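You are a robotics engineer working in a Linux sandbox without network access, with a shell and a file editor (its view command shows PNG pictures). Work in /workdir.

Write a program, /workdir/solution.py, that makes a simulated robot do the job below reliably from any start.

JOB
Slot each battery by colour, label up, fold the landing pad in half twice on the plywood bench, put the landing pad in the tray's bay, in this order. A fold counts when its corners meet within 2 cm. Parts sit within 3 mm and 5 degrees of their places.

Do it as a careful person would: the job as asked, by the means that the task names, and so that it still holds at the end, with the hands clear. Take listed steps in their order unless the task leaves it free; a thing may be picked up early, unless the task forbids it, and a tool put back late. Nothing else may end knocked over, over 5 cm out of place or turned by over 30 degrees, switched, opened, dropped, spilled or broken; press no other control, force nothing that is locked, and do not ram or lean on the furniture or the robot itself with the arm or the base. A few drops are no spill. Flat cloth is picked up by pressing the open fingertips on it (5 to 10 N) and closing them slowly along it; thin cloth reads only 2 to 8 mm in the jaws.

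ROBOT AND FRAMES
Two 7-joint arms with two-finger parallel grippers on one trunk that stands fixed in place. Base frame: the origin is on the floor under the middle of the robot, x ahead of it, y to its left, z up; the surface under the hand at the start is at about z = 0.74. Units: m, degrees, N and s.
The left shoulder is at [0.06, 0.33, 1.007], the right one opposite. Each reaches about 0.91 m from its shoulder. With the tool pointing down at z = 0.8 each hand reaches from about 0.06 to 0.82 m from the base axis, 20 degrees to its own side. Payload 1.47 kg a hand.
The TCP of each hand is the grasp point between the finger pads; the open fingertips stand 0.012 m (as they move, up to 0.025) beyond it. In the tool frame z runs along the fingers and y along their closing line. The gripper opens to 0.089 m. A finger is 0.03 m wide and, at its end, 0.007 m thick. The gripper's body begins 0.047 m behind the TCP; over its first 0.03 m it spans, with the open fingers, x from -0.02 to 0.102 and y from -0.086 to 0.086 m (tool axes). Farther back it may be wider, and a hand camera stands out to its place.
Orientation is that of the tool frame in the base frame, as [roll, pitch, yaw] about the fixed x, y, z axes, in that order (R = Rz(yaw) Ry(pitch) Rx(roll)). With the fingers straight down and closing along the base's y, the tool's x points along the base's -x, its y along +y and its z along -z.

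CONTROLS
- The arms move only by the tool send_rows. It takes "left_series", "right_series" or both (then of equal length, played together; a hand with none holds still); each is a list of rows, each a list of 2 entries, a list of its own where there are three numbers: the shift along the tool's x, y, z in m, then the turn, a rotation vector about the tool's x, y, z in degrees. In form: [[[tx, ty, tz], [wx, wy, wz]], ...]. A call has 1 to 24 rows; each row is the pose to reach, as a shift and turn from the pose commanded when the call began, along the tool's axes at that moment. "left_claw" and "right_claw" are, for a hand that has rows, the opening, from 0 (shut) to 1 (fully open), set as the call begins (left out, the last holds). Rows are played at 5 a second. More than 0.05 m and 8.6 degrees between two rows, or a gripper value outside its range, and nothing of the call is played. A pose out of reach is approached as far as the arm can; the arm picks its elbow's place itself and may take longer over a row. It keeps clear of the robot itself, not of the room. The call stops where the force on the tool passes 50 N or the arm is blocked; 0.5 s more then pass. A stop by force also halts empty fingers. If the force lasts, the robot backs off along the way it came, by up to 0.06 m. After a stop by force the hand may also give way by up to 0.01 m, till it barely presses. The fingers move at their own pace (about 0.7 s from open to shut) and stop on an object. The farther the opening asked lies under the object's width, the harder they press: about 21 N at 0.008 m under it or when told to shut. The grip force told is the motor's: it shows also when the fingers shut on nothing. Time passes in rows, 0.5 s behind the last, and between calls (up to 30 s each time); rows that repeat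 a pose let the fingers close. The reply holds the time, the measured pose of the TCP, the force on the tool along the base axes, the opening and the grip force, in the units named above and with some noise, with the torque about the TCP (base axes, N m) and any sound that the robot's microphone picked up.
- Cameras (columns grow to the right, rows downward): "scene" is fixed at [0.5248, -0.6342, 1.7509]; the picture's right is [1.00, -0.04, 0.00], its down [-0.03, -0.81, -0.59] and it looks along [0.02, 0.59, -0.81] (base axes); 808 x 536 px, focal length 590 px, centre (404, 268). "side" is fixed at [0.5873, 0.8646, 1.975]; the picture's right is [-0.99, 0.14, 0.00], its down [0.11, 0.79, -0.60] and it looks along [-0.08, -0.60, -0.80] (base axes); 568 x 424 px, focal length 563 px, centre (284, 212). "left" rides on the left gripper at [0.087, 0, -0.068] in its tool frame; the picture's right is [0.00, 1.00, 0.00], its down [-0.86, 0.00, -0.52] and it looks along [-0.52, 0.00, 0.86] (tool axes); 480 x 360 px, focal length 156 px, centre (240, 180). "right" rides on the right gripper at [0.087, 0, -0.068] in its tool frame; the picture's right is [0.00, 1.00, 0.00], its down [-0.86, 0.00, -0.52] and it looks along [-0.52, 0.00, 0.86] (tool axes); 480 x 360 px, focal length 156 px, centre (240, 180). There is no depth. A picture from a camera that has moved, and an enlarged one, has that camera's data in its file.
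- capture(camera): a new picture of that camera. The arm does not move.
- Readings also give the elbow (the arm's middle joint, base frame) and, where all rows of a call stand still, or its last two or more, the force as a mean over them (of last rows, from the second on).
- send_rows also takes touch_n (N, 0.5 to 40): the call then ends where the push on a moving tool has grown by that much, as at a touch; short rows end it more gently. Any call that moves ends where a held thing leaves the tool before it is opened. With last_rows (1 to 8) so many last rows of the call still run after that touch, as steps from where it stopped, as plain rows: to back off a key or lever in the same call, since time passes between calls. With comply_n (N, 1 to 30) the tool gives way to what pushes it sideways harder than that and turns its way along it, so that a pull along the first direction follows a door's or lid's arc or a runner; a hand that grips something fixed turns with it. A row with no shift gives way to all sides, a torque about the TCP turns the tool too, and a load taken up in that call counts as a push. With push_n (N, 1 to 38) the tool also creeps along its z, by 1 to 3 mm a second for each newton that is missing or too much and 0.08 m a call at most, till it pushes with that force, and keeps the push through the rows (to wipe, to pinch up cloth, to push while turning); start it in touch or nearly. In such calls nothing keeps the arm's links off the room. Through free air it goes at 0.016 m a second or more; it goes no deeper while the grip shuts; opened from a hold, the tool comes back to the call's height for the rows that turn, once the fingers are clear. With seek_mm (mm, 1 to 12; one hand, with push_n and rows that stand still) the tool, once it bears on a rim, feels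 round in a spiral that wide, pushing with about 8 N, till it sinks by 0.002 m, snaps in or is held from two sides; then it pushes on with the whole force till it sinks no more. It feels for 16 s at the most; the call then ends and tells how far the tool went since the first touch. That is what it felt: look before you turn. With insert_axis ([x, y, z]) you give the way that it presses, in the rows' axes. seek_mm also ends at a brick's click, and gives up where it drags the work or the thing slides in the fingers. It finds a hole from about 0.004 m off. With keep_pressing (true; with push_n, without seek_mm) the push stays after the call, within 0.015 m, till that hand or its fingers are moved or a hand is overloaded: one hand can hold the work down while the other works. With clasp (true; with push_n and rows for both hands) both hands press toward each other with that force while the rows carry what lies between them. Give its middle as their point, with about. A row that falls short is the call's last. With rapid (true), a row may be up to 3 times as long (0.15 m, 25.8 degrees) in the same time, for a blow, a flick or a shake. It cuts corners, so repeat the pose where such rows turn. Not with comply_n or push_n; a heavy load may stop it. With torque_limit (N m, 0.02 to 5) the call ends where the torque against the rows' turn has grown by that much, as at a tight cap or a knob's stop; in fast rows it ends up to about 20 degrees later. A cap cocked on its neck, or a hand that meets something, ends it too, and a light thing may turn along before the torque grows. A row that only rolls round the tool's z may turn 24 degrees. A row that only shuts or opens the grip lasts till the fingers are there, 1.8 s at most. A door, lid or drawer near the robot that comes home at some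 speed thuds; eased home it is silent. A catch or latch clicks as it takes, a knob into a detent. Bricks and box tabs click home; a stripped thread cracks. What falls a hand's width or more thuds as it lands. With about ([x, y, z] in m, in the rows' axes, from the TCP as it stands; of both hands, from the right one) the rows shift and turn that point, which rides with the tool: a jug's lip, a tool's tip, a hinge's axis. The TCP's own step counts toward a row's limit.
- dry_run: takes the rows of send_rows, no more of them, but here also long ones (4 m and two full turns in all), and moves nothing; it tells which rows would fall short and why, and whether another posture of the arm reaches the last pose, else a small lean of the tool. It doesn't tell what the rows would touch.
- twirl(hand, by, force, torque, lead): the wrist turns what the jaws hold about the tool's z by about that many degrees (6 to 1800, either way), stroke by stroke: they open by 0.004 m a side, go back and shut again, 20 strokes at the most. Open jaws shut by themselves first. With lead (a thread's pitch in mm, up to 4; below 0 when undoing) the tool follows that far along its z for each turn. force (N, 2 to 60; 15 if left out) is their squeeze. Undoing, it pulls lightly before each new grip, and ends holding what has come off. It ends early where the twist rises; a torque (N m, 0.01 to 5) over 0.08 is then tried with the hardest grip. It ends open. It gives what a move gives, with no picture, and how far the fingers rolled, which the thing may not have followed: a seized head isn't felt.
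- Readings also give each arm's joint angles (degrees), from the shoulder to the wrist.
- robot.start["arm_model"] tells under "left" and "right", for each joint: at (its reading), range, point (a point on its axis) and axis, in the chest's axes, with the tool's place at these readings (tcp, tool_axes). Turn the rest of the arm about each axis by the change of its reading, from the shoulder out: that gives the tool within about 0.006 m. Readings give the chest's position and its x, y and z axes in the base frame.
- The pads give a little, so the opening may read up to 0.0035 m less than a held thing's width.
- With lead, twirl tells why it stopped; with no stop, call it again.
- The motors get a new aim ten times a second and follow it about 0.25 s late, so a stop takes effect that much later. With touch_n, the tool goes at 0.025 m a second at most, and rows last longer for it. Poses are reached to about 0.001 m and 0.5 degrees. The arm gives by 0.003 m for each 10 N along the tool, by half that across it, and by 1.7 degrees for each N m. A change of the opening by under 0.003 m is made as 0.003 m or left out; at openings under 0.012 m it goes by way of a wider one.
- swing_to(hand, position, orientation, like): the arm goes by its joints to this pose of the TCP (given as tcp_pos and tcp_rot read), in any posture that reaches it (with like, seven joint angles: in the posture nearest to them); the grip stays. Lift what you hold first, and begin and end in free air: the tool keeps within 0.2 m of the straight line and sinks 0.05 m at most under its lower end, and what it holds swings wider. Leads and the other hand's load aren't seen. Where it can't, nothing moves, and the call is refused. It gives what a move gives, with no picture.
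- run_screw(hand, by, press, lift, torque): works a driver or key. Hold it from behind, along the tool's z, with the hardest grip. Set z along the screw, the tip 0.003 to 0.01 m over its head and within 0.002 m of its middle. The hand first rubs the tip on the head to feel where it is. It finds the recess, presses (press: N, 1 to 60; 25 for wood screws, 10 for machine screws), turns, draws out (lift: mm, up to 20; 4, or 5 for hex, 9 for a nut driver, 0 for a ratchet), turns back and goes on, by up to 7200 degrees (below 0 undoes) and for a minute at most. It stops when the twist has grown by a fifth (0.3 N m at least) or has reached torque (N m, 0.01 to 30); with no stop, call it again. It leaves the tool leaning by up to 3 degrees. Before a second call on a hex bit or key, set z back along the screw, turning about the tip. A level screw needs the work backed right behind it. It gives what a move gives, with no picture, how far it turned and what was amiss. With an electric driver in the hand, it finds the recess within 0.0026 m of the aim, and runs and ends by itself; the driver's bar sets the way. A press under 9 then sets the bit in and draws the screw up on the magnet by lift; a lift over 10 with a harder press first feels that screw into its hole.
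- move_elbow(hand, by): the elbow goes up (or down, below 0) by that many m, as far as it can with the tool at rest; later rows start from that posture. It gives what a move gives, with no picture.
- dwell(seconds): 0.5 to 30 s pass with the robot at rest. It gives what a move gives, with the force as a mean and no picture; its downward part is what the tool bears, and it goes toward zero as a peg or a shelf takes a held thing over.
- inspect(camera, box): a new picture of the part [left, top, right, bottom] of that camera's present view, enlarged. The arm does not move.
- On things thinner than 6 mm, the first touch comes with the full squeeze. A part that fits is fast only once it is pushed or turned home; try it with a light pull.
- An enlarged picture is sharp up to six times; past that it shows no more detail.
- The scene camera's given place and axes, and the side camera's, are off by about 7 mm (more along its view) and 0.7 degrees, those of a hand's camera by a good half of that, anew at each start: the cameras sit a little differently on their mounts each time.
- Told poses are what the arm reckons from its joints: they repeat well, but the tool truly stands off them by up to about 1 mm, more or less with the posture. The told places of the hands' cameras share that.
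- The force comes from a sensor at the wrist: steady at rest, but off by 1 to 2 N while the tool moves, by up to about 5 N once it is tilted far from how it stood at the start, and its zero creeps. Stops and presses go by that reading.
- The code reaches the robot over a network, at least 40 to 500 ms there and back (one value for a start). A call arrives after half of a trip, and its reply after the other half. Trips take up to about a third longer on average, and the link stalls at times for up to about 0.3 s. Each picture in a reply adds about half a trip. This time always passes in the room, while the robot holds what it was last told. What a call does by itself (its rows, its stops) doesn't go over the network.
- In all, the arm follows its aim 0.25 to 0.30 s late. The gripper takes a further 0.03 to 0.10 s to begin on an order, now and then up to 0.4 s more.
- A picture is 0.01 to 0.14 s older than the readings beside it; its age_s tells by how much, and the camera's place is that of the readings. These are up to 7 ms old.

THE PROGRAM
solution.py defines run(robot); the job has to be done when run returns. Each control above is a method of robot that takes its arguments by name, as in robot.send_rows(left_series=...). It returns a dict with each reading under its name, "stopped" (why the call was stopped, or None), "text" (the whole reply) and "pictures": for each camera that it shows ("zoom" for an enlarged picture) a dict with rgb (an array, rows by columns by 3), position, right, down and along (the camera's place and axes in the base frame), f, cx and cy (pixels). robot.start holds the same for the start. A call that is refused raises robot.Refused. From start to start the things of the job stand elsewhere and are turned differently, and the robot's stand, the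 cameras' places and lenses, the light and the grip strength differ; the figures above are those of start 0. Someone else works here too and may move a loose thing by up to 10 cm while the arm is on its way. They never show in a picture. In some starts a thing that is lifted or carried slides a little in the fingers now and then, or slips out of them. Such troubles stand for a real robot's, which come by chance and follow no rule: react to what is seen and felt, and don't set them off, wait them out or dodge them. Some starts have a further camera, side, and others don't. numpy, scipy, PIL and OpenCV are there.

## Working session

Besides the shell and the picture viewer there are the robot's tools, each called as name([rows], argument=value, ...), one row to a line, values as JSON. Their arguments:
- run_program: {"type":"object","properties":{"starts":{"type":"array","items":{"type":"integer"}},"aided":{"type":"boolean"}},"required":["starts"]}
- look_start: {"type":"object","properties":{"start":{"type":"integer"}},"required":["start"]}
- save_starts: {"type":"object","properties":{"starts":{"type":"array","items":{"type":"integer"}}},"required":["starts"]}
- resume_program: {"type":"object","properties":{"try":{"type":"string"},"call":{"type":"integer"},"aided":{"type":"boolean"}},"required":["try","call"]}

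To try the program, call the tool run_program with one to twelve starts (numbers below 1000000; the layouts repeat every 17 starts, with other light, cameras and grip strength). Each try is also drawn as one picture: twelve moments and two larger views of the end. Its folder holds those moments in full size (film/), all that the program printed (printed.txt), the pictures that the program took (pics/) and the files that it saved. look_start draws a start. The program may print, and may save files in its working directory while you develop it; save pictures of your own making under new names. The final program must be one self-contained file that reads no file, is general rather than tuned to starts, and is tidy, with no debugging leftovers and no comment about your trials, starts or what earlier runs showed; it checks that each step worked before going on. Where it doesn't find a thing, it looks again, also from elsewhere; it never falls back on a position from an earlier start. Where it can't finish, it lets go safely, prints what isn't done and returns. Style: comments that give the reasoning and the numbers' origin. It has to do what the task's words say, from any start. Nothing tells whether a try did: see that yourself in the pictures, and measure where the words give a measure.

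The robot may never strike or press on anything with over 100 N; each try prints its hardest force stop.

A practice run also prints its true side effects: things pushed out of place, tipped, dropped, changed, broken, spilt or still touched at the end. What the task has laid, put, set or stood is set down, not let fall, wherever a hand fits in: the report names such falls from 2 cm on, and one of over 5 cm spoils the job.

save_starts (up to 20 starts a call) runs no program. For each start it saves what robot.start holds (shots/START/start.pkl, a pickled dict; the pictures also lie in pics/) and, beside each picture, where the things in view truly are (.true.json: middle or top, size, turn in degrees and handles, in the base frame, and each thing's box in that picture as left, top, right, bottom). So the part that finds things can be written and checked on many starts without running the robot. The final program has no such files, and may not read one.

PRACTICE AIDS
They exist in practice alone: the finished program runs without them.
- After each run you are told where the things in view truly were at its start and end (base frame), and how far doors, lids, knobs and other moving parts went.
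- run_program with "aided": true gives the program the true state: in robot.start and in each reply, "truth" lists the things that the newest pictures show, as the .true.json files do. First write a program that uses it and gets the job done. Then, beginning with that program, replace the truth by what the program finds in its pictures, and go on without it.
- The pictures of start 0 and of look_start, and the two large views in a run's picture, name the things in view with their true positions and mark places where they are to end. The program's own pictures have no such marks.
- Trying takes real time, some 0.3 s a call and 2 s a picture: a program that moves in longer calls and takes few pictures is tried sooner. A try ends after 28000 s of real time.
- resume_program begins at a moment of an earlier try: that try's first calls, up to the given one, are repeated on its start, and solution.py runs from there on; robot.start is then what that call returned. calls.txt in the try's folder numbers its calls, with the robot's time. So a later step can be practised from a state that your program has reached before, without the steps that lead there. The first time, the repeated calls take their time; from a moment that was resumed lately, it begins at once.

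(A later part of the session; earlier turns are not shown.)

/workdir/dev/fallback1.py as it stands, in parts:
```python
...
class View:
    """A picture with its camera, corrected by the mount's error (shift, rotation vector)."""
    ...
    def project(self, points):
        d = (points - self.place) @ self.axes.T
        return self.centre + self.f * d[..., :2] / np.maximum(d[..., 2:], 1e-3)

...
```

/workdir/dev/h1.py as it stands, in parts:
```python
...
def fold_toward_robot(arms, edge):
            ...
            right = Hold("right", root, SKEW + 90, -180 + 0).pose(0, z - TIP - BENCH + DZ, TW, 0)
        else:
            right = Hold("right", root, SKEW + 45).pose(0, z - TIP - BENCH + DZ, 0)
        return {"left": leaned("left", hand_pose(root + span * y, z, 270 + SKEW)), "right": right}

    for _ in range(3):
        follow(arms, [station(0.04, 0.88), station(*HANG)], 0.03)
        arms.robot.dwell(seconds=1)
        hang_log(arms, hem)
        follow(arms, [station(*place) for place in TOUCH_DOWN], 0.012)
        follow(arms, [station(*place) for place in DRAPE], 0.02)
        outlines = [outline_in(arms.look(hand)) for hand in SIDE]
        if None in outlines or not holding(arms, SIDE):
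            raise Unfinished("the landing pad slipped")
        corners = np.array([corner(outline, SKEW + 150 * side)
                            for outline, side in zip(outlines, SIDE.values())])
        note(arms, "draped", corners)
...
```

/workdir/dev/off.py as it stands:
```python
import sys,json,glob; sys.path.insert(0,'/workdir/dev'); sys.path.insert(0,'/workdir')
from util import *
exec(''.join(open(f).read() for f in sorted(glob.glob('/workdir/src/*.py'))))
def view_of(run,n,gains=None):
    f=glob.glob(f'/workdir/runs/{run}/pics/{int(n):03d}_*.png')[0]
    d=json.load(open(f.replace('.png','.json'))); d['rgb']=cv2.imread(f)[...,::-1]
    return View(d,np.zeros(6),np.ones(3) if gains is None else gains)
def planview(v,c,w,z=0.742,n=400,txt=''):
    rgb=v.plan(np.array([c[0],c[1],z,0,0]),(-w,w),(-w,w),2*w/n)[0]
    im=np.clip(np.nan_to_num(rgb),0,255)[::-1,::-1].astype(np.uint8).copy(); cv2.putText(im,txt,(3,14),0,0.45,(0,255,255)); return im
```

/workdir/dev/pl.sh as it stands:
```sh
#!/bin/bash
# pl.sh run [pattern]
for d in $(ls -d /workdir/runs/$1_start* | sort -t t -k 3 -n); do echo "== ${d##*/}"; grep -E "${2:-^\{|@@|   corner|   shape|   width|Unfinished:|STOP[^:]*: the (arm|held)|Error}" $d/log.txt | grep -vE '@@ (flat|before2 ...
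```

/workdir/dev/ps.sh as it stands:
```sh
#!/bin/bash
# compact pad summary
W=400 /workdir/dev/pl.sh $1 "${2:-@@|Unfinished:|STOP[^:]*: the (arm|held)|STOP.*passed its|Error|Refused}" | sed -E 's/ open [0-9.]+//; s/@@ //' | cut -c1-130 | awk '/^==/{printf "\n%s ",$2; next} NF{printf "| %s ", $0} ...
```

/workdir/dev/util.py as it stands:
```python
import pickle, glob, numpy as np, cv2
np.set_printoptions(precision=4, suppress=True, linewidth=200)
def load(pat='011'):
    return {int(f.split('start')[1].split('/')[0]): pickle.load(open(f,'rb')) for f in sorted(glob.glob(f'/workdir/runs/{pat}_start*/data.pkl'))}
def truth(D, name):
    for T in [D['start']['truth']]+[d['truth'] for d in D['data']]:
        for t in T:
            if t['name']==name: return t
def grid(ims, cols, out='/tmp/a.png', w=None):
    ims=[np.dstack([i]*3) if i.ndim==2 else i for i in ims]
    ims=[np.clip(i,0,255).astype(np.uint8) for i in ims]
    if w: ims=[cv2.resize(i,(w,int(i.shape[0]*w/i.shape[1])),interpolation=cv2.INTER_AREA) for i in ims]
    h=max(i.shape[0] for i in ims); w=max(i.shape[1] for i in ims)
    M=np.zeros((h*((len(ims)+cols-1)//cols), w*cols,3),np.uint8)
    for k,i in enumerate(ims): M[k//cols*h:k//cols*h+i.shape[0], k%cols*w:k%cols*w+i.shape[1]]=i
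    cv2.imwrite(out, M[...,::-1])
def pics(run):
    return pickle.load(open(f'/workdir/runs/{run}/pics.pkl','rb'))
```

run_program(starts=[18,21,22,23,26,27,31,33], aided=true)

```text
start 18: the program ran to its end; ended at 116 s after 69 calls; force stops 0; side effects: none; picture: runs/090_start18/film.png
truly, at the start (base frame, m): green flight pack middle [0.621, -0.187, 0.756], turned -103.0 degrees; pink flight pack middle [0.532, -0.118, 0.756], turned -58.0 degrees; white flight pack middle [0.527, -0.215, 0.756], turned -88.0 degrees; blue flight pack middle [0.633, -0.062, 0.756], turned -109.0 degrees; landing pad middle [0.607, 0.151, 0.741], its own corners [[0.469, 0.335, 0.741], [0.428, 0.01, 0.741], [0.757, -0.026, 0.741], [0.668, 0.167, 0.741]], 88% lying open; plywood bench top [0.625, -0.325, 0.74], turned -90.0 degrees; tray's bay top [0.714, -0.45, 0.744], turned -90.0 degrees; grey field tray middle [0.67, -0.45, 0.758], turned -90.0 degrees
truly, at the end (base frame, m): green flight pack middle [0.621, -0.187, 0.756], turned -103.0 degrees; pink flight pack middle [0.532, -0.118, 0.756], turned -58.0 degrees; white flight pack middle [0.527, -0.215, 0.756], turned -88.0 degrees; blue flight pack middle [0.633, -0.062, 0.756], turned -109.0 degrees; landing pad middle [0.415, 0.073, 0.742], its own corners [[0.432, 0.26, 0.741], [0.267, -0.032, 0.742], [0.262, -0.034, 0.741], [0.424, 0.261, 0.741]], 52% lying open; plywood bench top [0.625, -0.325, 0.74], turned -90.0 degrees; tray's bay top [0.714, -0.45, 0.744], turned -90.0 degrees; grey field tray middle [0.67, -0.45, 0.758], turned -90.0 degrees

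start 21: the program ran to its end; ended at 135 s after 80 calls; force stops 0; side effects: none; picture: runs/090_start21/film.png
truly, at the start (base frame, m): green flight pack middle [0.646, -0.225, 0.756], turned -112.0 degrees; pink flight pack middle [0.568, -0.121, 0.756], turned -112.0 degrees; white flight pack middle [0.572, -0.218, 0.756], turned -120.0 degrees; blue flight pack middle [0.651, -0.054, 0.756], turned -75.0 degrees; landing pad middle [0.671, 0.148, 0.741], its own corners [[0.517, 0.318, 0.741], [0.507, -0.009, 0.741], [0.837, -0.014, 0.741], [0.73, 0.169, 0.741]], 88% lying open; plywood bench top [0.625, -0.325, 0.74], turned -90.0 degrees; tray's bay top [0.714, -0.45, 0.744], turned -90.0 degrees; grey field tray middle [0.67, -0.45, 0.758], turned -90.0 degrees
truly, at the end (base frame, m): green flight pack middle [0.646, -0.225, 0.756], turned -112.0 degrees; pink flight pack middle [0.568, -0.121, 0.756], turned -112.0 degrees; white flight pack middle [0.572, -0.218, 0.756], turned -120.0 degrees; blue flight pack middle [0.651, -0.054, 0.756], turned -75.0 degrees; landing pad middle [0.406, 0.092, 0.742], its own corners [[0.437, 0.277, 0.741], [0.251, -0.003, 0.742], [0.246, -0.002, 0.741], [0.428, 0.278, 0.741]], 52% lying open; plywood bench top [0.625, -0.325, 0.74], turned -90.0 degrees; tray's bay top [0.714, -0.45, 0.744], turned -90.0 degrees; grey field tray middle [0.67, -0.45, 0.758], turned -90.0 degrees

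start 22: the program ran to its end; ended at 162 s after 80 calls; force stops 0; side effects: none; picture: runs/090_start22/film.png
truly, at the start (base frame, m): green flight pack middle [0.632, -0.166, 0.756], turned -82.0 degrees; pink flight pack middle [0.542, -0.04, 0.756], turned -106.0 degrees; white flight pack middle [0.557, -0.144, 0.756], turned -87.0 degrees; blue flight pack middle [0.64, -0.029, 0.756], turned -72.0 degrees; landing pad middle [0.617, 0.171, 0.741], its own corners [[0.452, 0.332, 0.741], [0.462, 0.005, 0.741], [0.792, 0.02, 0.741], [0.674, 0.196, 0.741]], 89% lying open; plywood bench top [0.625, -0.275, 0.74], turned -90.0 degrees; tray's bay top [0.714, -0.4, 0.744], turned -90.0 degrees; grey field tray middle [0.67, -0.4, 0.758], turned -90.0 degrees
truly, at the end (base frame, m): green flight pack middle [0.632, -0.166, 0.756], turned -82.0 degrees; pink flight pack middle [0.542, -0.04, 0.756], turned -106.0 degrees; white flight pack middle [0.557, -0.144, 0.756], turned -87.0 degrees; blue flight pack middle [0.64, -0.029, 0.756], turned -72.0 degrees; landing pad middle [0.407, 0.078, 0.742], its own corners [[0.425, 0.268, 0.741], [0.252, -0.023, 0.743], [0.257, -0.028, 0.741], [0.424, 0.265, 0.741]], 52% lying open; plywood bench top [0.625, -0.275, 0.74], turned -90.0 degrees; tray's bay top [0.714, -0.4, 0.744], turned -90.0 degrees; grey field tray middle [0.67, -0.4, 0.758], turned -90.0 degrees

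start 23: the program ran to its end; ended at 124 s after 69 calls; force stops 0; side effects: none; picture: runs/090_start23/film.png
truly, at the start (base frame, m): green flight pack middle [0.635, -0.203, 0.756], turned -100.0 degrees; pink flight pack middle [0.571, -0.061, 0.756], turned -113.0 degrees; white flight pack middle [0.563, -0.204, 0.756], turned -72.0 degrees; blue flight pack middle [0.666, -0.069, 0.756], turned -88.0 degrees; landing pad middle [0.719, 0.181, 0.741], its own corners [[0.604, 0.38, 0.741], [0.525, 0.063, 0.741], [0.847, -0.012, 0.741], [0.782, 0.19, 0.741]], 89% lying open; plywood bench top [0.625, -0.325, 0.74], turned -90.0 degrees; tray's bay top [0.714, -0.45, 0.744], turned -90.0 degrees; grey field tray middle [0.67, -0.45, 0.758], turned -90.0 degrees
truly, at the end (base frame, m): green flight pack middle [0.635, -0.203, 0.756], turned -100.0 degrees; pink flight pack middle [0.571, -0.061, 0.756], turned -113.0 degrees; white flight pack middle [0.563, -0.204, 0.756], turned -72.0 degrees; blue flight pack middle [0.666, -0.069, 0.756], turned -88.0 degrees; landing pad middle [0.408, 0.092, 0.742], its own corners [[0.439, 0.277, 0.741], [0.252, -0.001, 0.742], [0.249, -0.003, 0.741], [0.43, 0.279, 0.741]], 53% lying open; plywood bench top [0.625, -0.325, 0.74], turned -90.0 degrees; tray's bay top [0.714, -0.45, 0.744], turned -90.0 degrees; grey field tray middle [0.67, -0.45, 0.758], turned -90.0 degrees

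start 26: the program ran to its end; ended at 130 s after 69 calls; force stops 0; side effects: none; picture: runs/090_start26/film.png
truly, at the start (base frame, m): green flight pack middle [0.628, -0.166, 0.756], turned -98.0 degrees; pink flight pack middle [0.574, -0.06, 0.756], turned -69.0 degrees; white flight pack middle [0.532, -0.152, 0.756], turned -82.0 degrees; blue flight pack middle [0.639, -0.023, 0.756], turned -81.0 degrees; landing pad middle [0.697, 0.206, 0.741], its own corners [[0.58, 0.405, 0.741], [0.503, 0.086, 0.741], [0.825, 0.014, 0.741], [0.759, 0.216, 0.741]], 88% lying open; plywood bench top [0.625, -0.275, 0.74], turned -90.0 degrees; tray's bay top [0.714, -0.4, 0.744], turned -90.0 degrees; grey field tray middle [0.67, -0.4, 0.758], turned -90.0 degrees
truly, at the end (base frame, m): green flight pack middle [0.628, -0.166, 0.756], turned -98.0 degrees; pink flight pack middle [0.574, -0.06, 0.756], turned -69.0 degrees; white flight pack middle [0.532, -0.152, 0.756], turned -82.0 degrees; blue flight pack middle [0.639, -0.023, 0.756], turned -81.0 degrees; landing pad middle [0.413, 0.093, 0.742], its own corners [[0.442, 0.276, 0.741], [0.262, 0.002, 0.745], [0.251, -0.003, 0.741], [0.432, 0.281, 0.741]], 54% lying open; plywood bench top [0.625, -0.275, 0.74], turned -90.0 degrees; tray's bay top [0.714, -0.4, 0.744], turned -90.0 degrees; grey field tray middle [0.67, -0.4, 0.758], turned -90.0 degrees

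start 27: the program ran to its end; ended at 140 s after 80 calls; force stops 0; side effects: none; picture: runs/090_start27/film.png
truly, at the start (base frame, m): green flight pack middle [0.656, -0.137, 0.756], turned -112.0 degrees; pink flight pack middle [0.53, -0.078, 0.756], turned -102.0 degrees; white flight pack middle [0.553, -0.178, 0.756], turned -111.0 degrees; blue flight pack middle [0.66, -0.048, 0.756], turned -76.0 degrees; landing pad middle [0.682, 0.2, 0.741], its own corners [[0.487, 0.322, 0.741], [0.566, 0.004, 0.741], [0.885, 0.089, 0.741], [0.733, 0.237, 0.741]], 89% lying open; plywood bench top [0.625, -0.275, 0.74], turned -90.0 degrees; tray's bay top [0.714, -0.4, 0.744], turned -90.0 degrees; grey field tray middle [0.67, -0.4, 0.758], turned -90.0 degrees
truly, at the end (base frame, m): green flight pack middle [0.656, -0.137, 0.756], turned -112.0 degrees; pink flight pack middle [0.53, -0.078, 0.756], turned -102.0 degrees; white flight pack middle [0.553, -0.178, 0.756], turned -111.0 degrees; blue flight pack middle [0.66, -0.048, 0.756], turned -76.0 degrees; landing pad middle [0.408, 0.099, 0.742], its own corners [[0.442, 0.282, 0.741], [0.253, 0.008, 0.742], [0.246, 0.007, 0.741], [0.431, 0.287, 0.741]], 54% lying open; plywood bench top [0.625, -0.275, 0.74], turned -90.0 degrees; tray's bay top [0.714, -0.4, 0.744], turned -90.0 degrees; grey field tray middle [0.67, -0.4, 0.758], turned -90.0 degrees

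start 31: the program ran to its end; ended at 148 s after 80 calls; force stops 0; side effects: none; picture: runs/090_start31/film.png
truly, at the start (base frame, m): green flight pack middle [0.667, -0.139, 0.756], turned -65.0 degrees; pink flight pack middle [0.577, -0.002, 0.756], turned -84.0 degrees; white flight pack middle [0.567, -0.124, 0.756], turned -118.0 degrees; blue flight pack middle [0.652, -0.018, 0.756], turned -95.0 degrees; landing pad middle [0.6, 0.225, 0.741], its own corners [[0.468, 0.414, 0.741], [0.416, 0.091, 0.741], [0.743, 0.043, 0.741], [0.661, 0.239, 0.741]], 88% lying open; plywood bench top [0.625, -0.275, 0.74], turned -90.0 degrees; tray's bay top [0.714, -0.4, 0.744], turned -90.0 degrees; grey field tray middle [0.67, -0.4, 0.758], turned -90.0 degrees
truly, at the end (base frame, m): green flight pack middle [0.667, -0.139, 0.756], turned -65.0 degrees; pink flight pack middle [0.577, -0.002, 0.756], turned -84.0 degrees; white flight pack middle [0.567, -0.124, 0.756], turned -118.0 degrees; blue flight pack middle [0.652, -0.018, 0.756], turned -95.0 degrees; landing pad middle [0.415, 0.076, 0.742], its own corners [[0.436, 0.263, 0.741], [0.263, -0.026, 0.741], [0.262, -0.03, 0.741], [0.426, 0.263, 0.741]], 53% lying open; plywood bench top [0.625, -0.275, 0.74], turned -90.0 degrees; tray's bay top [0.714, -0.4, 0.744], turned -90.0 degrees; grey field tray middle [0.67, -0.4, 0.758], turned -90.0 degrees

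start 33: the program ran to its end; ended at 148 s after 88 calls; force stops 0; side effects: none; picture: runs/090_start33/film.png
truly, at the start (base frame, m): green flight pack middle [0.624, -0.235, 0.756], turned -59.0 degrees; pink flight pack middle [0.532, -0.066, 0.756], turned -104.0 degrees; white flight pack middle [0.52, -0.178, 0.756], turned -109.0 degrees; blue flight pack middle [0.669, -0.097, 0.756], turned -101.0 degrees; landing pad middle [0.601, 0.171, 0.741], its own corners [[0.435, 0.331, 0.741], [0.447, 0.003, 0.741], [0.777, 0.021, 0.741], [0.658, 0.197, 0.741]], 88% lying open; plywood bench top [0.625, -0.325, 0.74], turned -90.0 degrees; tray's bay top [0.714, -0.45, 0.744], turned -90.0 degrees; grey field tray middle [0.67, -0.45, 0.758], turned -90.0 degrees
truly, at the end (base frame, m): green flight pack middle [0.624, -0.235, 0.756], turned -59.0 degrees; pink flight pack middle [0.532, -0.066, 0.756], turned -104.0 degrees; white flight pack middle [0.52, -0.178, 0.756], turned -109.0 degrees; blue flight pack middle [0.669, -0.097, 0.756], turned -101.0 degrees; landing pad middle [0.406, 0.102, 0.742], its own corners [[0.44, 0.284, 0.741], [0.252, 0.013, 0.742], [0.243, 0.009, 0.741], [0.43, 0.289, 0.741]], 54% lying open; plywood bench top [0.625, -0.325, 0.74], turned -90.0 degrees; tray's bay top [0.714, -0.45, 0.744], turned -90.0 degrees; grey field tray middle [0.67, -0.45, 0.758], turned -90.0 degrees
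```

```bash
cd /workdir; cat > dev/q.sh <<'E'
#!/bin/bash
/workdir/dev/ps.sh $1 | sed -E 's/ C[23] \[[0-9]{3},[-0-9]+,7[0-9]+\]//g; s/\| SL [^|]*//g; s/\| edge [^|]*//; s/_start/:/' | sed -E 's/, /,/g' | cut -c1-${2:-900}
E
chmod +x dev/q.sh; dev/q.sh 090
```

```text
090:18 | sw 1.6 True | w 3.2 | span 298 turn -25 | hang [-31,165,354] [-29,-148,370] [-33,-165,40] [-11,160,44] | drape err [1,-2] [4,1] len 332 turn -28 [267,-34] | prepat R [3,4,1] L [12,5,1] | prepat R [3,4,1] L [7,4,0] | F1 R [3,4,1] L [7,3,0] 
090:21 | sw 1.6 True | w 3.1 | span 298 turn -28 | hang [-31,166,354] [-31,-161,366] [-42,-144,26] [-8,171,44] | drape err [-1,-3] [4,-1] len 328 turn -32 [250,-3] | prepat R [4,3,1] L [12,3,1] | prepat R [4,3,1] L [8,4,0] | F1 R [5,2,1] L [8,4,0] 
090:22 | sw 1.6 True | w 2.4 | span 301 turn -27 | hang [-31,165,355] [-28,-150,373] [-33,-148,40] [-27,166,43] | drape err [0,-1] [-5,0] len 337 turn -30 [253,-27] | prepat R [-7,2,2] L [5,3,0] | prepat R [-7,2,2] L [-1,3,0] | F1 R [-7,2,2] L [-1,3,0] 
090:23 | sw 1.7 True | w 2.4 | span 300 turn -27 | hang [-31,166,354] [-30,-162,365] [-46,-141,28] [0,172,45] | drape err [0,-3] [3,2] len 329 turn -33 [253,-1] | prepat R [1,4,1] L [13,2,1] | prepat R [1,4,1] L [9,3,0] | F1 R [2,3,1] L [9,3,0] 
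090:26 | sw 1.2 True | w 2.4 | span 303 turn -28 | hang [-30,166,354] [-28,-151,358] [-44,-138,25] [1,176,45] | drape err [1,-1] [4,2] len 332 turn -32 [255,-1] | prepat R [7,10,4] L [13,-1,0] | prepat R [7,10,4] L [11,1,0] | F1 R [7,10,4] L [11,1,0] 
090:27 | sw 1.4 True | w 2.4 | span 298 turn -26 | hang [-31,166,354] [-30,-157,361] [-41,-131,22] [-7,181,45] | drape err [-2,-2] [3,1] len 330 turn -33 [249,8] | prepat R [5,4,2] L [13,-1,0] | prepat R [6,4,2] L [12,1,0] | F1 R [6,4,1] L [12,1,0] 
090:31 | sw 1.6 True | w 2.8 | span 295 turn -24 | hang [-32,165,354] [-28,-148,372] [-41,-155,39] [-11,163,43] | drape err [1,-2] [3,1] len 332 turn -29 [265,-28] | prepat R [-1,4,0] L [13,4,0] | prepat R [-1,4,0] L [9,5,0] | F1 R [-1,4,0] L [9,5,0] 
090:33 | #23 40.9  [slide<take_corners<fold_toward_robot<DEV] {} r: [0.2881,-0.0083,0.7975] [-180.0,0.2,105.0] F[0.5,0.3,-0.1] w0.0801/0.0  | sw 1.0 True | w 2.4 | span 300 turn -26 | hang [-31,165,354] [-30,-154,359] [-39,-134,20] [-6,182,45] | drape err [-1,-2] [3,2] len 332 turn -34 [246,11] | prepat R [5,9,1] L [13,-1,0] | prepat R [5,9,1] L [11,1,0] | F1 R [6,8,1] L [11,1,0] 
```

```bash
cd /workdir; cat > /tmp/t.py <<'E'
exec(open('/workdir/dev/off.py').read())
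import re
ims=[]
for s in (18,21,22,23,26,27,31,33):
    P=pics(f'090_start{s}'); n=[n for n in sorted(P) if 'hang_log' in P[n]['where']][0]
    v=View(P[n]['pic'],np.zeros(6),np.ones(3)); u=v.project(np.array([0.3,0.14,0.93])).astype(int)
    im=cv2.resize(P[n]['pic']['rgb'][max(u[1]-130,0):u[1]+110,u[0]-120:u[0]+120],None,fx=1.3,fy=1.3); cv2.putText(im,str(s),(3,14),0,0.45,(0,255,255)); ims.append(im)
for s in (18,21,22,23,26,27,31,33):
    P=pics(f'090_start{s}'); n=[n for n in sorted(P) if P[n]['where'].startswith('look<fold')][0]
    ims.append(planview(View(P[n]['pic'],np.zeros(6),np.ones(3)),(0.42,0.13),0.2,n=312,txt=str(s)))
grid(ims,4)
E
rm -f /tmp/a.png; python /tmp/t.py
```

```text
(no output)
```

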